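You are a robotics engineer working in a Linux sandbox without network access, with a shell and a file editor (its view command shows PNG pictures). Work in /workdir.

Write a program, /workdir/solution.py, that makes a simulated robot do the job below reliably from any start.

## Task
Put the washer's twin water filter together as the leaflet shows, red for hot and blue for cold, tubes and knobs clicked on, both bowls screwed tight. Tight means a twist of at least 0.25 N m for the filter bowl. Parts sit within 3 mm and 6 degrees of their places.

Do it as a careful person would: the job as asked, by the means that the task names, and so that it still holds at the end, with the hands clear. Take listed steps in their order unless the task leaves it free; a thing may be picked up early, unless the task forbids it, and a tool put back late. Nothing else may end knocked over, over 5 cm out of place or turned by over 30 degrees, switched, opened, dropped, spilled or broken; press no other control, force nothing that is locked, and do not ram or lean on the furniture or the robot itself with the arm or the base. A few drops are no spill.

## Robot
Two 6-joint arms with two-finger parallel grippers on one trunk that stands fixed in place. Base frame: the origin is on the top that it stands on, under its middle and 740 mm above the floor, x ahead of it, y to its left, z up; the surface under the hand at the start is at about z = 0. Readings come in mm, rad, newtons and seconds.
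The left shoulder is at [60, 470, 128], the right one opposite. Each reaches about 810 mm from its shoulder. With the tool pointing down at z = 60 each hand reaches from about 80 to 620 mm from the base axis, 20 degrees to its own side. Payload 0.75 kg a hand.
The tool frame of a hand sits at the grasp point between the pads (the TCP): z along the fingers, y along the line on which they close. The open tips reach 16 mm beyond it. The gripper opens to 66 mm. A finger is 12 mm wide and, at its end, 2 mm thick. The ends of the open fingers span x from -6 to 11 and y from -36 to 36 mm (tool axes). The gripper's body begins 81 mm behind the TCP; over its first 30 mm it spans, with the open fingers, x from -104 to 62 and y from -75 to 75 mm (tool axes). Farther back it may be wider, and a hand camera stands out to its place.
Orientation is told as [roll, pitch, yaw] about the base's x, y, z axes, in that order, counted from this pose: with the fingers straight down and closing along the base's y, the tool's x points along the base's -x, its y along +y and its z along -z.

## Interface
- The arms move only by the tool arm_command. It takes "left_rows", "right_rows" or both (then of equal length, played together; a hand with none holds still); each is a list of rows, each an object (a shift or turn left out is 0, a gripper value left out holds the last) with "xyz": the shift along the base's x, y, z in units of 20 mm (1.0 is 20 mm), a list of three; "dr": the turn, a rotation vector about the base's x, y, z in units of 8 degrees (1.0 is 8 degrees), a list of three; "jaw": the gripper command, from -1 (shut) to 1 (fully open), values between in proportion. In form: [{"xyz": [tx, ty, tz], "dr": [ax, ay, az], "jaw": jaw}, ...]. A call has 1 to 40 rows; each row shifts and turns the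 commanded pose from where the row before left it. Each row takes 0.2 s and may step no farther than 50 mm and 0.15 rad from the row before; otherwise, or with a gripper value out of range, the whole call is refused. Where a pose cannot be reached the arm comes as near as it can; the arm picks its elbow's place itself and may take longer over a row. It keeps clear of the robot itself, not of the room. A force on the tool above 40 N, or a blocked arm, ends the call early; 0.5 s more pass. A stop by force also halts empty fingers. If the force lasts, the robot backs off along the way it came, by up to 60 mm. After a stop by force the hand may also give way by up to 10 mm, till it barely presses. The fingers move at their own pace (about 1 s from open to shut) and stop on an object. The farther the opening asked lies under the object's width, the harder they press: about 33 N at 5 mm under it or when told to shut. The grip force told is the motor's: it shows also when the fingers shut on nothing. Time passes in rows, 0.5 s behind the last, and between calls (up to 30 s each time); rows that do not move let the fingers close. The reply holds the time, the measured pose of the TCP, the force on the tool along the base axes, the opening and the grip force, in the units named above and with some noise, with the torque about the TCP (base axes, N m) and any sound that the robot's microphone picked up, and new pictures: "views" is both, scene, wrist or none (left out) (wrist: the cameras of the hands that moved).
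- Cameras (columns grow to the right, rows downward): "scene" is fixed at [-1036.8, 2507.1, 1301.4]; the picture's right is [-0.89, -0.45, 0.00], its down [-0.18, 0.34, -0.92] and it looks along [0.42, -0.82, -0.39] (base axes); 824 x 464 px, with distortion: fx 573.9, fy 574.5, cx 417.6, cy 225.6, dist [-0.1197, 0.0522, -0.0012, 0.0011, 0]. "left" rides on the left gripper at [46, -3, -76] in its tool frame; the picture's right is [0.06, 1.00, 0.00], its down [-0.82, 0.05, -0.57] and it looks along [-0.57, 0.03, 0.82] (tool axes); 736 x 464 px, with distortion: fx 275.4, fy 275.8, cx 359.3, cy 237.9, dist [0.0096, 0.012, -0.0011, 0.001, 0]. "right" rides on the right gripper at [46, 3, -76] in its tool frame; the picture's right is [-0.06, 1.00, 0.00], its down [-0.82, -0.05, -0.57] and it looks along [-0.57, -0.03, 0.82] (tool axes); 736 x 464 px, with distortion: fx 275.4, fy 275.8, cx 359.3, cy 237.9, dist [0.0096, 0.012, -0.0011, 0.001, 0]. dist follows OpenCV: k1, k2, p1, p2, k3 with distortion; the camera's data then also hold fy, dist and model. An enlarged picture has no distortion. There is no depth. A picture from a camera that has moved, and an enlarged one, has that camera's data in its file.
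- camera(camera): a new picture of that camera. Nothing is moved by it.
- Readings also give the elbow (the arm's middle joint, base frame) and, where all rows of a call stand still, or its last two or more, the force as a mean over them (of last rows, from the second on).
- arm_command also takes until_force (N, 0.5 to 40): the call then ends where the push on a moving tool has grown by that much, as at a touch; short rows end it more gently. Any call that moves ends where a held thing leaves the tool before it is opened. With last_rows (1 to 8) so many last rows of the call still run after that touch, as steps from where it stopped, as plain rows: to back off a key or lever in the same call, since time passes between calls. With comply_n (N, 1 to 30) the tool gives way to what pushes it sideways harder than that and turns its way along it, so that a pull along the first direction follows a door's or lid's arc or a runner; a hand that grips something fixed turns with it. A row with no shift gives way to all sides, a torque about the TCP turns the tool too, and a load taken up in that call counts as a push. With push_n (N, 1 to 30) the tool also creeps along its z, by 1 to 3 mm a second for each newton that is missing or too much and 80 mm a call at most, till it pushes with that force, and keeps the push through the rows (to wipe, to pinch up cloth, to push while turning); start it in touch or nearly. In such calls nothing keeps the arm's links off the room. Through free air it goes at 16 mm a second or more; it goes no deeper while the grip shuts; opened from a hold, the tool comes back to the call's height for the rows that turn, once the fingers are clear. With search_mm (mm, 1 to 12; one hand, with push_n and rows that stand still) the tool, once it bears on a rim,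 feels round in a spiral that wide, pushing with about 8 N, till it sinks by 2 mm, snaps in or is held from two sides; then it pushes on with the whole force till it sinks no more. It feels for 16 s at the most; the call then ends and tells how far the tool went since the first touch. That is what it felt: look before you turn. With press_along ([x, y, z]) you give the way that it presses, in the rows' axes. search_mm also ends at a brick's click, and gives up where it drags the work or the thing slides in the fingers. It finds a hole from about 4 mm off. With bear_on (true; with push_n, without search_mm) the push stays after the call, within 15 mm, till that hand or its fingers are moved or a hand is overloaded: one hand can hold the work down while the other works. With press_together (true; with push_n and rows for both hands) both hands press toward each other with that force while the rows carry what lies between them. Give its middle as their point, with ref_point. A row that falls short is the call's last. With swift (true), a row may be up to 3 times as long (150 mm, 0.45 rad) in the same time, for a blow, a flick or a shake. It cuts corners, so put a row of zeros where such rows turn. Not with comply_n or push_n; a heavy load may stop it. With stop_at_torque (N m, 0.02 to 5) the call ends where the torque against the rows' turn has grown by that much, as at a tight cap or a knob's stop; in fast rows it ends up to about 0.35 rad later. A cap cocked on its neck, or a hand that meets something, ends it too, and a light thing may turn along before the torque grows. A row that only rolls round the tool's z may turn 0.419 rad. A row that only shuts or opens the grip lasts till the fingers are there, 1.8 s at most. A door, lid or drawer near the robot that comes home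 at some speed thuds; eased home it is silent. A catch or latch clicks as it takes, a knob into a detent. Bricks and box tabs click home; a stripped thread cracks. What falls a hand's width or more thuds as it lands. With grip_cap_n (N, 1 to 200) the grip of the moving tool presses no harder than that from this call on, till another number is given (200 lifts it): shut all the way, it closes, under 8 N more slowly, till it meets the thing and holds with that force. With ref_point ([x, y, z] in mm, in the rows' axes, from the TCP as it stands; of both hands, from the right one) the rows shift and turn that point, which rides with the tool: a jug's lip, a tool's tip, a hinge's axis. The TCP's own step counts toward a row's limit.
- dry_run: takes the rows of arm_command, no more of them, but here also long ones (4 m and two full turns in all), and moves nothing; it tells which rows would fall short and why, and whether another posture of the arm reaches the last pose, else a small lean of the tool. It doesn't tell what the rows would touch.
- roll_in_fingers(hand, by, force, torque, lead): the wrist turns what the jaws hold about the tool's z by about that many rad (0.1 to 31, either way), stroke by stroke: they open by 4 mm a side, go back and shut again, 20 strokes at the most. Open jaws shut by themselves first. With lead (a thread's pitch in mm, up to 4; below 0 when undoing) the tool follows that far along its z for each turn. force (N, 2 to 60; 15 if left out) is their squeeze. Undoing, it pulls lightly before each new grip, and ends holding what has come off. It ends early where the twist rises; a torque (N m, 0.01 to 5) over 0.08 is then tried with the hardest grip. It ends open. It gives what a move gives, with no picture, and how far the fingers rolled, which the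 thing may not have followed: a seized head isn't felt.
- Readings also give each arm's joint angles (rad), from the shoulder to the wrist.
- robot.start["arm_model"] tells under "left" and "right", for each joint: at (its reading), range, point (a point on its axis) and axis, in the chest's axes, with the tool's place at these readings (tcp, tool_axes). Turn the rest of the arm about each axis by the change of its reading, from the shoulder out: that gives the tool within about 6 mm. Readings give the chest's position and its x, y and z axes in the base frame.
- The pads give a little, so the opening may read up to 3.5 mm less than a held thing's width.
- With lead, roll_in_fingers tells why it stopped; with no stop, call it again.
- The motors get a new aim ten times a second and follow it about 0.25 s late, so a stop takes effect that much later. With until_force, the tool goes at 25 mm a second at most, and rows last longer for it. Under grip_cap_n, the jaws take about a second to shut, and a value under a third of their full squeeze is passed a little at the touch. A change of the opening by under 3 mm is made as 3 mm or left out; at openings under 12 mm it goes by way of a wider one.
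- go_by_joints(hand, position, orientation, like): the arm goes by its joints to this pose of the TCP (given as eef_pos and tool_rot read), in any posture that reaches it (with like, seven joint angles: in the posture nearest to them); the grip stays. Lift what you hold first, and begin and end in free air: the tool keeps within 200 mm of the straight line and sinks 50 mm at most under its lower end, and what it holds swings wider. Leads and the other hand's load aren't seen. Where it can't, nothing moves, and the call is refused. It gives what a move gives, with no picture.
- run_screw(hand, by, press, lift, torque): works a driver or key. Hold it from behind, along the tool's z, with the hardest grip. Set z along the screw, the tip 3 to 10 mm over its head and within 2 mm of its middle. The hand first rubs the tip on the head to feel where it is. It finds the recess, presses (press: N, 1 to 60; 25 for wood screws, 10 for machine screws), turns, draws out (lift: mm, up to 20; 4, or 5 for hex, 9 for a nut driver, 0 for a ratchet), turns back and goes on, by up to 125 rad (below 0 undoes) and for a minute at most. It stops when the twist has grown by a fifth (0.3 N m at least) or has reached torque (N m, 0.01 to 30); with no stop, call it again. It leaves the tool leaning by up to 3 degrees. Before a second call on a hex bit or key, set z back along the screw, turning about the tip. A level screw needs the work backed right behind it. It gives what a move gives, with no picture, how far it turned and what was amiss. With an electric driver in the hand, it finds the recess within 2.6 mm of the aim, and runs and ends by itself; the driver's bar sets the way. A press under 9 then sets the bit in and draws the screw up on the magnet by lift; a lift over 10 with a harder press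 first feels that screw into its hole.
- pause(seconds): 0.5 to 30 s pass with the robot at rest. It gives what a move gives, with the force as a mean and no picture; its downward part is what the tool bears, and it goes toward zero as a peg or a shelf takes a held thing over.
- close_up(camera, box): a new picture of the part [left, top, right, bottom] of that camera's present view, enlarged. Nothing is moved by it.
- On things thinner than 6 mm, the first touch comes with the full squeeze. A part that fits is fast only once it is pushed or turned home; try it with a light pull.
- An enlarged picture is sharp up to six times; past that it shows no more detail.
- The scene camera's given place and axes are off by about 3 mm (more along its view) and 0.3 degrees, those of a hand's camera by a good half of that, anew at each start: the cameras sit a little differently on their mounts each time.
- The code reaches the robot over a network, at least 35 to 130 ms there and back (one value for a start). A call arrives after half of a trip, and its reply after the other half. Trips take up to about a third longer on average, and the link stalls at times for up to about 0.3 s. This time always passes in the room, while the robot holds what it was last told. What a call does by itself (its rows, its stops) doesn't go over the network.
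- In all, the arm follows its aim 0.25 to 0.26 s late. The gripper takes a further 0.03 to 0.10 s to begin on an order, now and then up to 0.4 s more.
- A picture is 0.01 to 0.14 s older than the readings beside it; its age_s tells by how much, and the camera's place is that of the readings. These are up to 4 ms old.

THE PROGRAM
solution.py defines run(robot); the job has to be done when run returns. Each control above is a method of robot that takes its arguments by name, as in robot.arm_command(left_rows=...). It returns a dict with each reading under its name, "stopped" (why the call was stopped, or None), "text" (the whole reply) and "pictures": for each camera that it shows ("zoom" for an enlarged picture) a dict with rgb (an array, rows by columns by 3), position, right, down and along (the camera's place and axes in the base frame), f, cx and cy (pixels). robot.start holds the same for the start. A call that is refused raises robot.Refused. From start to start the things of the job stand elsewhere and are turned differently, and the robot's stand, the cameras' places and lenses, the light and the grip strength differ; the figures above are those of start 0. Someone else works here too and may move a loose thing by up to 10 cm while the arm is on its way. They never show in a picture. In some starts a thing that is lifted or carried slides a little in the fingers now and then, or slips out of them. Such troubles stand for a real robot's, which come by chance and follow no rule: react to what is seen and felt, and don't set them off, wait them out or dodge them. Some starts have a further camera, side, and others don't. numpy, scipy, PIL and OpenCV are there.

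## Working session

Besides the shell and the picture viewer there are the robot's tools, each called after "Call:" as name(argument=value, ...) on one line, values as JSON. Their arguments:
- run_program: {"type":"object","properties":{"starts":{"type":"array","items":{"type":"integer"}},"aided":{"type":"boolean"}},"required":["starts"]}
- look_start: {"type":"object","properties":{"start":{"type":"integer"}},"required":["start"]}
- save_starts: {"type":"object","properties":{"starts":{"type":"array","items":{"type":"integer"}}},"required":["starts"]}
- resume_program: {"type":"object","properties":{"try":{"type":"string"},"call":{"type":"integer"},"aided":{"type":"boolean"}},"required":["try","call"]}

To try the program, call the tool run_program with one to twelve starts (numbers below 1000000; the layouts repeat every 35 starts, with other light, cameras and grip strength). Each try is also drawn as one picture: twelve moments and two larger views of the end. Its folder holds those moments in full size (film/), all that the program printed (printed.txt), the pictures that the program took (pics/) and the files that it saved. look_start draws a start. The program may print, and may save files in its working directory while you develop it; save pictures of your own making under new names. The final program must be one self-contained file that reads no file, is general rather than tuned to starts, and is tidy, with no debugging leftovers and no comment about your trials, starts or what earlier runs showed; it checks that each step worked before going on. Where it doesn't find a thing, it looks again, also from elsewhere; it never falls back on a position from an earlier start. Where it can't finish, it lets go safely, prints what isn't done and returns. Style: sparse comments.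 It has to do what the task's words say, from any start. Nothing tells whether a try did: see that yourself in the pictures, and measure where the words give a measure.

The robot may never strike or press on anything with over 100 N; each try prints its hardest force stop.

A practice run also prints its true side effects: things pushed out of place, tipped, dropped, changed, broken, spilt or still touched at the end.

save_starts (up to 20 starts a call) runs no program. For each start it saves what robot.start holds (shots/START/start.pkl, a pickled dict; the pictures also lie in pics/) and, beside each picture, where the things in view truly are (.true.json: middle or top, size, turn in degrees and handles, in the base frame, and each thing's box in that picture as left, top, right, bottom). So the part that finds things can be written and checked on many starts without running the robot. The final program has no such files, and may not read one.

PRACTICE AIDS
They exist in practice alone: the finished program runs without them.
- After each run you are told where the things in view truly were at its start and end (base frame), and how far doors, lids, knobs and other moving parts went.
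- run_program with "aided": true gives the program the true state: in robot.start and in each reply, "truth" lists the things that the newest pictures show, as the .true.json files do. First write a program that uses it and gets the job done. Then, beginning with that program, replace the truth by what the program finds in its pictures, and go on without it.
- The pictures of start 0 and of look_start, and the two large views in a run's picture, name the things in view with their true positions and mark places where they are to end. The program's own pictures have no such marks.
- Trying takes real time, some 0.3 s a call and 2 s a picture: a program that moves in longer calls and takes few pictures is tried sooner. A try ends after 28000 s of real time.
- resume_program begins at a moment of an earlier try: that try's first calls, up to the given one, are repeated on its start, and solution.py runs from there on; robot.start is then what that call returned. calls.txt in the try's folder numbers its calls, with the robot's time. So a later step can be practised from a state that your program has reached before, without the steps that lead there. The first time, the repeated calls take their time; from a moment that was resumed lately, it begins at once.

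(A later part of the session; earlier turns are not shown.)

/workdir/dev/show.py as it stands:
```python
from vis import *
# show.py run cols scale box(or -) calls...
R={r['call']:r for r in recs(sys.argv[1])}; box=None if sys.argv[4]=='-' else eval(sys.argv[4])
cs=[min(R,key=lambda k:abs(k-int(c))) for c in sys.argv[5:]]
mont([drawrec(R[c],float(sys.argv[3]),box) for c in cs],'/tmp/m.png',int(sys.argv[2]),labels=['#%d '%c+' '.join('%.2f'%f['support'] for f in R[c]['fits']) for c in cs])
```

```bash
cd /workdir && cat runs/025*/trace.txt; cd dev; python3 show.py '025*' 3 1 "(100,50,620,400)" 5 9 11 14 17 20
```

```text
 update #2 1 cca:0.64 cse:0.69 missing []
 sight #2 seal 0.70/178 [ 281.88 -286.55    5.29] T[ 290 -287    5]/0
 sight #4 seal 0.82/178 [ 282.85 -286.05    5.48] T[ 290 -287    5]/0
cap 1 #8 t77 F [-1.6, -1.2, 2.8] Tz -0.01 w 51.7 1.3 
#9 [([291.0, -288.0, 5.0], [58.0, 57.0, 9.0], 0)]
up #11 t81 F [1.6, 1.4, 0.1] Tz 0.01 w 23.3 0.1 ['stopped in row 1 (right hand): the held thing left the tool; the commanded pose is now the measured one']
#11 [([292.0, -288.0, 5.0], [58.0, 57.0, 9.0], 0)]
cap 2 #13 t83 F [-0.7, 0.5, 0.2] Tz -0.01 w 0.0 1.1 
#14 [([292.0, -288.0, 5.0], [58.0, 57.0, 9.0], 0)]
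cap 4 #16 t86 F [-0.1, -0.7, 1.1] Tz 0.0 w 0.0 0.6 
#17 [([292.0, -288.0, 5.0], [58.0, 57.0, 9.0], 0)]
cap 8 #19 t88 F [0.5, -0.7, 0.3] Tz 0.05 w 0.0 0.9 
#20 [([292.0, -288.0, 5.0], [58.0, 57.0, 9.0], 0)]
```

View /tmp/m.png

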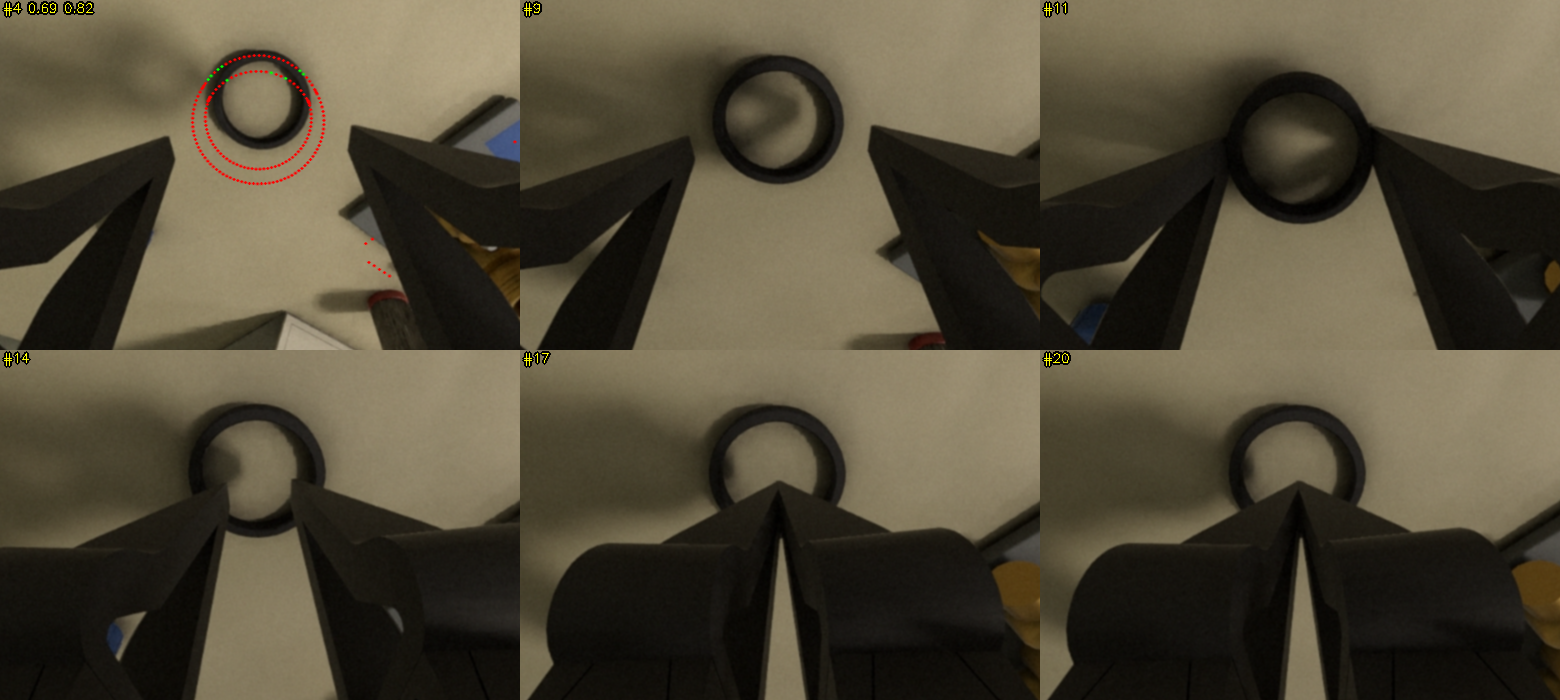

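```bash
cd /workdir && ls . src dev && wc -l src/*.py && cat mk.sh && cat src/a_head.py src/k_job.py
```

```text
.:
__pycache__
backup
built.py
dev
mk.sh
pics
runs
shots
solution.py
src
start0
truth_tab.py

dev:
all.py
an1.py
base.py
cal.pkl
calb.py
cov.py
cov2.py
crop.py
e1.py
e10.py
e11.py
e12.py
e2.py
e3.py
e4.py
e5.py
e6.py
e7.py
e8.py
e9.py
ed.py
fake.py
fing.py
geo.py
geo1.py
geo2.py
geoX.pkl
geoX2.pkl
lg.py
m.png
m2.png
mont.py
pic.py
prof.py
show.py
t1.py
t10.py
t11.py
t12.py
t13.py
t14.py
t15.py
t16.py
t17.py
t18.py
t19.py
t2.py
t20.py
t3.py
t4.py
t5.py
t6.py
t7.py
t8.py
t9.py
vis.py
x_aid.py
x_head.py

src:
a_head.py
b_vision.py
c_parts.py
c_search.py
d_arm.py
e_hand.py
f_space.py
f_world.py
g_bench.py
h_plan.py
k_job.py
  100 src/a_head.py
  292 src/b_vision.py
  101 src/c_parts.py
  104 src/c_search.py
  100 src/d_arm.py
  188 src/e_hand.py
  113 src/f_space.py
  134 src/f_world.py
  129 src/g_bench.py
  152 src/h_plan.py
  409 src/k_job.py
 1822 total
#!/bin/bash
cd /workdir; if [ -n "$1" ]; then cat src/[a-z]_*.py dev/x_head.py dev/x_aid.py dev/$1.py > solution.py; else cat src/[a-z]_*.py > solution.py; fi; python3 -m py_compile solution.py && wc -l solution.py
"""Assembles the twin water filter: seals, tubes, cartridges, bowls, knobs.

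The arms' own readings are off by degrees, so everything is measured with the hand cameras:
the manifold serves as a calibration target, and each part is fitted with a model of its outline.
"""
import contextlib
import functools
import itertools
from collections import namedtuple

import cv2
import numpy as np
from scipy.spatial.transform import Rotation

X, Y, Z = np.eye(3)
DOWN = np.diag([-1.0, 1.0, -1.0])
DEG = np.pi / 180


def norm(v):
    return float(np.linalg.norm(v))


def unit(v):
    v = np.asarray(v, float)
    return v / (np.linalg.norm(v, axis=-1, keepdims=True) + 1e-12)


def rot(v):
    return cv2.Rodrigues(np.asarray(v, float))[0]


def rotvec(R):
    w = np.array([R[2, 1] - R[1, 2], R[0, 2] - R[2, 0], R[1, 0] - R[0, 1]]) / 2
    if np.trace(R) < -0.9:
        return cv2.Rodrigues(R)[0].ravel()
    return unit(w) * np.arctan2(norm(w), (np.trace(R) - 1) / 2)


def angle(a, b):
    return float(np.arccos(np.clip(unit(a) @ unit(b), -1, 1)))


def turn_onto(a, b):
    w = np.cross(a, b)
    if norm(w) < 1e-9:
        w = np.cross(a, X if abs(a[0]) < 0.9 else Y)
    return rot(unit(w) * angle(a, b))


def flat(v):
    return np.array([v[0], v[1], 0.0])


def frame(R=np.eye(3), p=(0, 0, 0)):
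    T = np.eye(4)
    T[:3, :3], T[:3, 3] = R, p
    return T


def inv(T):
    return frame(T[:3, :3].T, -T[:3, :3].T @ T[:3, 3])


def apply(T, P):
    return np.asarray(P, float) @ T[:3, :3].T + T[:3, 3]


def shifted(T, d):
    return frame(T[:3, :3], T[:3, 3] + d)


def nudge(d):
    return frame(rot(d[3:]), d[:3])


def offset(T):
    return np.r_[T[:3, 3], rotvec(T[:3, :3])]


def squared(R):
    u, _, vt = np.linalg.svd(R)
    return u @ vt


def spread(*sigmas):
    """Information matrix from three shifts in mm and three turns in degrees."""
    return np.diag(1 / (np.array(sigmas, float) * [1, 1, 1, DEG, DEG, DEG]) ** 2)



def grid(*axes):
    return np.stack(np.meshgrid(*axes), -1).reshape(-1, len(axes))


def about(T, information):
    """Information on small moves of the frame T, as information on moves of the frame that T is given in."""
    R, p = T[:3, :3], T[:3, 3]
    A = np.block([[R.T, R.T @ np.cross(np.eye(3), p).T], [np.zeros((3, 3)), R.T]])
    return A.T @ information @ A


class Handling:
    """Taking parts up, carrying them and setting them down."""

    def __init__(self, robot):
        self.bench = Bench(robot)
        self.planner, self.focus = Planner(self.bench), np.zeros(3)

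    def reach_for(self, hand, thing, grip):
        """Brings the open hand to just short of a thing, measuring it on the way."""
        bench = self.bench
        bench.park(bench.other(hand))
        bench.travel(hand, backed(thing.pose @ grip, 75))
        view, _ = bench.look(hand)
        bench.update([view], [])
        if thing not in bench.loose or not bench.sight(view, thing):
            raise Trouble(f"the {thing} is not where it was")
        if bench.space(hand, thing).along(approach(thing.pose @ grip), 0.08) < -1:
            raise Trouble(f"no room round the {thing}")
        for _ in range(3):
            hand.slide(backed(thing.pose @ grip, 30), 12)
            if not bench.sight(bench.look(hand)[0], thing):
                raise Trouble(f"the {thing} is not where it was")
            if norm((inv(thing.pose @ grip) @ hand.pose)[:2, 3]) < 3:
                break

    def pick(self, hand, thing, grip):
        self.focus = thing.centre
        self.reach_for(hand, thing, grip)
        if thing.kind is SEAL:
            hand.jaws(26)
        hand.slide(backed(thing.pose @ grip, 10), 10)
        hand.slide(thing.pose @ grip, 5)
        hand.jaws(0, grip_cap_n=thing.kind.squeeze)
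        lift = 45 if thing.centre[2] < 60 else thing.kind.entry + 25 - thing.pose[2, 3]
        self.bench.take_away(thing)
        thing.pose, hand.load = inv(grip), thing
        if not hand.holds():
            self.let_go(hand)
            raise Trouble(f"the {thing} is not in the fingers")
        hand.rise(lift)

    @staticmethod
    def let_go(hand):
        thing, hand.load = hand.load, None
        thing.pose = hand.pose @ thing.pose
        hand.jaws(14 if thing.kind is SEAL else 66, grip_cap_n=200)
        return thing

    def set_down(self, hand, place):
        bench, thing = self.bench, hand.load
        self.focus = place[:3, 3]
        bench.travel(hand, shifted(place @ inv(thing.pose), 45 * Z))
        known = hand.sight_load(hand.shoot())
        hand.slide(shifted(place @ inv(thing.pose), (8 if known else 30) * Z), 10)
        hand.press(3, 8 if known else 16)
        bench.loose.append(self.let_go(hand))
        hand.slide(backed(hand.pose, 30), 10)
        hand.jaws(66)
        stands = bench.sight(bench.look(hand)[0], thing)
        hand.slide(backed(hand.pose, 45))
        if not stands:
            raise Trouble(f"the {thing} has not stayed where it was put")

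    def over(self, hand, seat, height):
        """The tool's pose that puts the held part's foot at that height over its seat."""
        return self.bench.manifold @ shifted(seat, Z * (height - seat[2, 3])) @ inv(hand.load.pose)

    def foot(self, hand, seat):
        """Looks where the held part's foot is: its shift from the seat's axis and its height."""
        before = apply(self.bench.manifold, seat[:3, 3])
        view, seen = self.bench.look(hand)
        if not hand.sight_load(view.shot, True):
            raise Trouble(f"the {hand.load} has slipped")
        self.focus = apply(self.bench.manifold, seat[:3, 3])
        if not seen or norm(self.focus - before) > 20:
            raise Trouble("the manifold is not where it was")
        return (hand.pose @ hand.load.pose)[:3, 3] - flat(self.focus)

    def line_up(self, hand, seat, height, within):
        hand.slide(self.over(hand, seat, height), 5)
        for _ in range(6):
            foot = self.foot(hand, seat)
            if norm(foot[:2]) < within and abs(foot[2] - height) < 2.5:
                break
            if norm(foot[:2]) > 3 or abs(foot[2] - height) > 2.5:
                hand.slide(self.over(hand, seat, height), 5)
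            else:
                hand.trim(hand.load.pose[:3, 3], -foot)

    def bring(self, hand, seat):
        """Carries the held part to just over its seat, with a look from higher up on the way."""
        entry = hand.load.kind.entry
        home = unit(flat(hand.arm.shoulder - self.over(hand, seat, entry)[:3, 3]))
        stops = [shifted(self.over(hand, seat, height), nearer * home)
                 for height in (max(150, entry + 32), entry + 32) for nearer in (0, 20, 40)]
        self.bench.travel(hand, min(stops, key=lambda T: hand.arm.solve(T, -0.1) is None))
        self.foot(hand, seat)
        self.bench.travel(hand, self.over(hand, seat, entry + 10))
        self.foot(hand, seat)

    def lower(self, hand, seat, below):
        """Lets the held part down till its foot is below that height, feeling round where it catches."""
        for force, options in ((4, {}), (8, {"search_mm": 2.5}), (8, {"search_mm": 4})):
            hand.press(force, 8, **options)
            if self.foot(hand, seat)[2] < below:
                return
        raise Trouble(f"the {hand.load} does not go down")


class Placing(Handling):
    """Putting each kind of part on the manifold."""

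    def put_seal(self, hand, seat):
        """Hooks the ring's far side over the neck, draws it back against it and lets the near side down."""
        far = unit(flat(seat[:3, 2]))
        self.line_up(hand, shifted(seat, 3.5 * far), 67, 1.5)
        self.line_up(hand, shifted(seat, 3.5 * far), 58, 2.5)
        for pull in (2, 3.5, 5):
            hand.slide(self.over(hand, shifted(seat, -pull * far), 58), 2)
            if self.foot(hand, seat) @ self.bench.manifold[:3, :3] @ far < 0:
                break
        hand.slide(self.over(hand, shifted(seat, -pull * far), 52.5), 2)

    def put_clicking(self, hand, seat):
        kind = hand.load.kind
        self.line_up(hand, seat, kind.entry + 2.5, 1.2)
        hand.slide(self.over(hand, seat, kind.entry - 4.5), 2)
        self.lower(hand, seat, kind.seat + 6)
        for force in (15, 24):
            if not hand.clicked:
                hand.press(force, 8)

    def put_cartridge(self, hand, seat):
        self.line_up(hand, seat, 128, 1.2)
        hand.slide(self.over(hand, seat, 120), 2)
        self.lower(hand, seat, 115)
        self.line_up(hand, seat, 64, 1.2)
        hand.slide(self.over(hand, seat, 54), 2)
        self.lower(hand, seat, 47)

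    def put_bowl(self, hand, seat):
        self.line_up(hand, seat, 113, 2)
        self.line_up(hand, seat, 67, 0.9)
        hand.press(4, 10)
        hand.roll(self.sweep(hand, None)[1] - hand.q[5], 0.25, stop_at_torque=0.25, push_n=3)

    def sweep(self, hand, without):
        """The widest range of the last joint, round its present angle, that the open hand has room for."""
        space, q = self.bench.space(hand, without), hand.q
        ends = []
        for way in (-1, 1):
            end = q[5]
            while way * end < 2.6 and space.gap(np.r_[q[:5], end + way * 0.3], True) > 6:
                end += way * 0.1
            ends.append(end)
        return ends

    def place(self, hand, seat, step):
        """Leaves the held part on its seat. Gives the hand's upright attitude there, in the manifold's frame."""
        kind, hand.clicked = hand.load.kind, False
        self.bring(hand, seat)
        put = {SEAL: self.put_seal, CARTRIDGE: self.put_cartridge, BOWL: self.put_bowl}.get(kind, self.put_clicking)
        try:
            put(hand, seat)
        except Trouble:
            if not (hand.clicked and kind in (TUBE, KNOB)):
                raise
        upright = turn_onto(self.let_go(hand).axis, Z)
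        self.bench.fitted.append(step)
        return self.bench.manifold[:3, :3].T @ upright @ hand.pose[:3, :3]


class Finish:
    """Checks a part that a hand has left on its seat, and works it home with the empty hand."""

    def __init__(self, job, hand, attitude, step):
        self.job, self.bench, self.hand, self.attitude, self.step = job, job.bench, hand, attitude, step
        self.kind, self.axis = step[0], flat(seat_of(*step)[:3, 3])
        self.top = max(self.kind.seat + self.kind.length, NECK_TOP)

    def tips_at(self, height, shift=(0, 0, 0), tips=TIPS):
        """The tool's pose with the fingertips at that height over the seat."""
        return self.bench.manifold @ frame(self.attitude, self.axis + height * Z) @ frame(p=shift - tips)

    def hover(self):
        """Brings the open hand over the part."""
        hand, goal = self.hand, self.tips_at(self.top + 30)
        if norm((goal - hand.pose)[:2, 3]) > 45:
            self.bench.park(self.bench.other(hand))
            self.bench.travel(hand, goal)
            self.bench.look(hand)
        hand.rise(goal[2, 3] - hand.pose[2, 3])
        hand.jaws(66)
        hand.slide(self.tips_at(self.top + 30), 12)

    def inspect(self):
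        """The part as seen on its seat, and how far it stands over its place; None where it is not there."""
        bench, kind = self.bench, self.kind
        self.hover()
        if kind is TUBE:
            self.hand.slide(self.tips_at(92), 12)
        view, _ = bench.look(self.hand)
        seat = bench.manifold @ seat_of(*self.step)
        thing, tilt = Thing(*part_for(*self.step), seat), 8 if kind is SEAL else 2
        poses = [inv(view.camera) @ shifted(seat, z * Z) for z in ((0,) if kind is TUBE else (0, 5, 10, 15))]
        fit = view.shot.lock(thing.outline, poses, thing.leeway(thing.centre, 1.5, 1.5, 3, tilt, tilt, 1),
                             bench.hiding(view, self.step), tries=6000)
        thing.move(view.camera @ fit.pose)
        bench.fit = fit
        return (thing, thing.centre[2] - kind.seat - kind.length / 2) if fit.support > 0.35 else (None, np.inf)

    def settle_seal(self):
        """Sweeps the ring off the neck's rim from inside, then pushes it down on two sides."""
        hand, path = self.hand, []
        hand.jaws(0)
        hand.slide(self.tips_at(72), 10)
        self.bench.look(hand)
        hand.slide(self.tips_at(65), 4)
        for a in np.arange(25) * 15 * DEG:
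            out = np.array([np.sin(a), np.cos(a), 0])
            path.append(hand.arm.solve(self.tips_at(65, out * (26 - np.abs(out) @ [5, 2.5, 0])), 0.13))
        if any(q is None for q in path):
            raise Trouble("out of reach")
        hand.slide(hand.arm.pose(path[0]), 4)
        hand.follow(path)
        hand.slide(self.tips_at(74), 6)
        hand.jaws(51)
        self.centre(74, 1.5)
        hand.slide(self.tips_at(64), 4)
        hand.press(4, 4)

    def push_home(self):
        self.hover()
        self.hand.jaws(0)
        self.centre(self.top + 6, 1.2)
        self.hand.slide(self.tips_at(self.top), 2)
        self.hand.press(30, 12)

    def centre(self, height, within, tips=TIPS):
        for _ in range(4):
            self.bench.look(self.hand)
            miss = (self.tips_at(height, tips=tips) - self.hand.pose)[:3, 3]
            if norm(miss[:2]) < within and abs(miss[2]) < 2.5 * within:
                break
            self.hand.slide(self.tips_at(height, tips=tips), 4 if norm(miss) < 20 else 10)

    def tighten(self):
        """Turns on in small steps; True once the bowl holds against them."""
        for _ in range(10):
            self.hand.roll(0.05, 0.06)
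            if self.hand.torque[2] > 0.45:
                return True
        return False

    def grip_bowl(self, angle):
        """Turns the open hand till its last joint is at that angle, and grips the bowl."""
        hand = self.hand
        hand.roll(angle - hand.q[5], 0.4)
        self.attitude = self.bench.manifold[:3, :3].T @ turn_onto(hand.pose[:3, 2], -Z) @ hand.pose[:3, :3]
        self.centre(135, 1.5, np.zeros(3))
        hand.jaws(0, grip_cap_n=22)

    def screw(self):
        """Turns the bowl stroke by stroke. Gives how far, and whether it came tight."""
        hand, turned, tight = self.hand, 0.0, False
        if norm((self.tips_at(125) - hand.pose)[:3, 3]) > 25:
            self.hover()
            hand.slide(self.tips_at(135, tips=np.zeros(3)), 8)
        low, high = self.job.sweep(hand, self.step)
        for _ in range(40):
            self.grip_bowl(low)
            stopped = hand.roll(high - hand.q[5], 0.25, stop_at_torque=0.25)["stopped"]
            turned += hand.q[5] - low
            tight = bool(stopped or hand.torque[2] > 0.25) and self.tighten()
            hand.jaws(66, grip_cap_n=200)
            if tight or turned > 45:
                break
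        return turned, tight

    def unscrew(self, by):
        hand = self.hand
        hand.slide(self.tips_at(135, tips=np.zeros(3)), 8)
        low, high = self.job.sweep(hand, self.step)
        for _ in range(int(by / max(high - low, 0.5)) + 1):
            self.grip_bowl(high)
            hand.roll(low - hand.q[5], 0.25)
            hand.jaws(66, grip_cap_n=200)

    def check(self):
        """True once the part is home. A part that is not on its seat, or cannot be brought home, is loose again."""
        kind, hand, fast = self.kind, self.hand, True
        if kind is BOWL:
            turned, fast = self.screw()
        thing, high = self.inspect()
        for _ in range(3):
            if kind is SEAL and thing and high > 3.5:
                self.settle_seal()
            elif kind in (TUBE, KNOB) and thing and not hand.clicked:
                self.push_home()
            else:
                break
            thing, high = self.inspect()
        if kind in (TUBE, KNOB) and hand.clicked or fast and high < 3.5:
            self.hover()
            return True
        if kind is BOWL and thing and fast:
            self.unscrew(turned + 6)
            thing, _ = self.inspect()
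        self.bench.fitted.remove(self.step)
        self.bench.loose += [thing] if thing else []
        raise Trouble(f"the {kind.name} is not home")


class Job(Placing):
    def __init__(self, robot):
        super().__init__(robot)
        self.finish = None

    def prepare(self):
        bench = self.bench
        for hand in bench.hands:
            bench.park(hand)
        for hand in bench.hands:
            for T in bench.lookouts(hand, VIEWS):
                bench.travel(hand, T)
                if hand.measure_mount():
                    break
            bench.park(hand)
        bench.survey(VIEWS)
        if bench.missing([]):
            bench.survey(MORE_VIEWS)

    def find(self, kind, colour):
        """The loose things that could serve for a step, the handiest first."""
        bench = self.bench
        for look in (lambda: None, lambda: bench.look_over(self.focus), lambda: bench.survey(VIEWS),
                     lambda: bench.survey(MORE_VIEWS)):
            look()
            if bench.found_manifold and part_for(kind, colour) not in bench.missing(bench.held):
                break
        here, there = (apply(bench.manifold, s * SIDES[colour] * HEAD * X) for s in (1, -1))
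        return sorted((thing for thing in bench.loose if (thing.kind, thing.colour) == part_for(kind, colour)),
                      key=lambda thing: norm(thing.centre - here) - norm(thing.centre - there))

    def attempt(self, kind, colour):
        """Brings a part one move further; True once it is fitted."""
        bench = self.bench
        if (kind, colour) not in bench.fitted:
            if not bench.held:
                plans = (self.planner.fetch(thing, colour) for thing in self.find(kind, colour))
                plan = next(filter(None, plans), None)
                if plan is None:
                    raise Trouble(f"no {kind.name} within reach")
                self.pick(plan.hand, plan.thing, plan.grip)
            hand = bench.holder
            plan = self.planner.carry(hand, colour, hand.sight_load(hand.shoot()))
            if not plan.final:
                self.set_down(hand, plan.place)
                return False
            self.finish = Finish(self, hand, self.place(hand, plan.place, (kind, colour)), (kind, colour))
        return self.finish.check()

    def recover(self):
        """Gets the hands clear and looks at the place of the trouble."""
        for hand in self.bench.hands:
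            hand.rest()
            if hand.load and not hand.holds():
                self.focus, hand.load = hand.pose[:3, 3], None
            if not hand.load and hand.opening > 30:
                hand.jaws(66, grip_cap_n=200)
            hand.rise(150 - (hand.pose @ hand.load.pose)[2, 3] if hand.load else min(70, 200 - hand.pose[2, 3]))
            if not hand.load:
                hand.jaws(66, grip_cap_n=200)
        self.bench.look_over(self.focus)

    def persist(self, action, tries):
        """Repeats an action till it gives True. Gives None then, else what stood in the way."""
        trouble = Trouble("it does not get there")
        for _ in range(tries):
            try:
                if action():
                    return None
            except Trouble as error:
                trouble = error
                with contextlib.suppress(Trouble):
                    self.recover()
        return trouble

    def withdraw(self):
        if hand := self.bench.holder:
            self.set_down(hand, self.planner.carry(hand, "red", False).place)
        for hand in self.bench.hands:
            self.bench.park(hand)
        return True

    def work(self):
        with contextlib.suppress(Trouble):
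            self.prepare()
        for k, step in enumerate(STEPS):
            if trouble := self.persist(functools.partial(self.attempt, *step), 10):
                print(f"Stopped: {trouble}. Not done:", ", ".join(f"{kind.name} ({side})" for kind, side in STEPS[k:]))
                break
        self.persist(self.withdraw, 3)


def run(robot):
    Job(robot).work()
```

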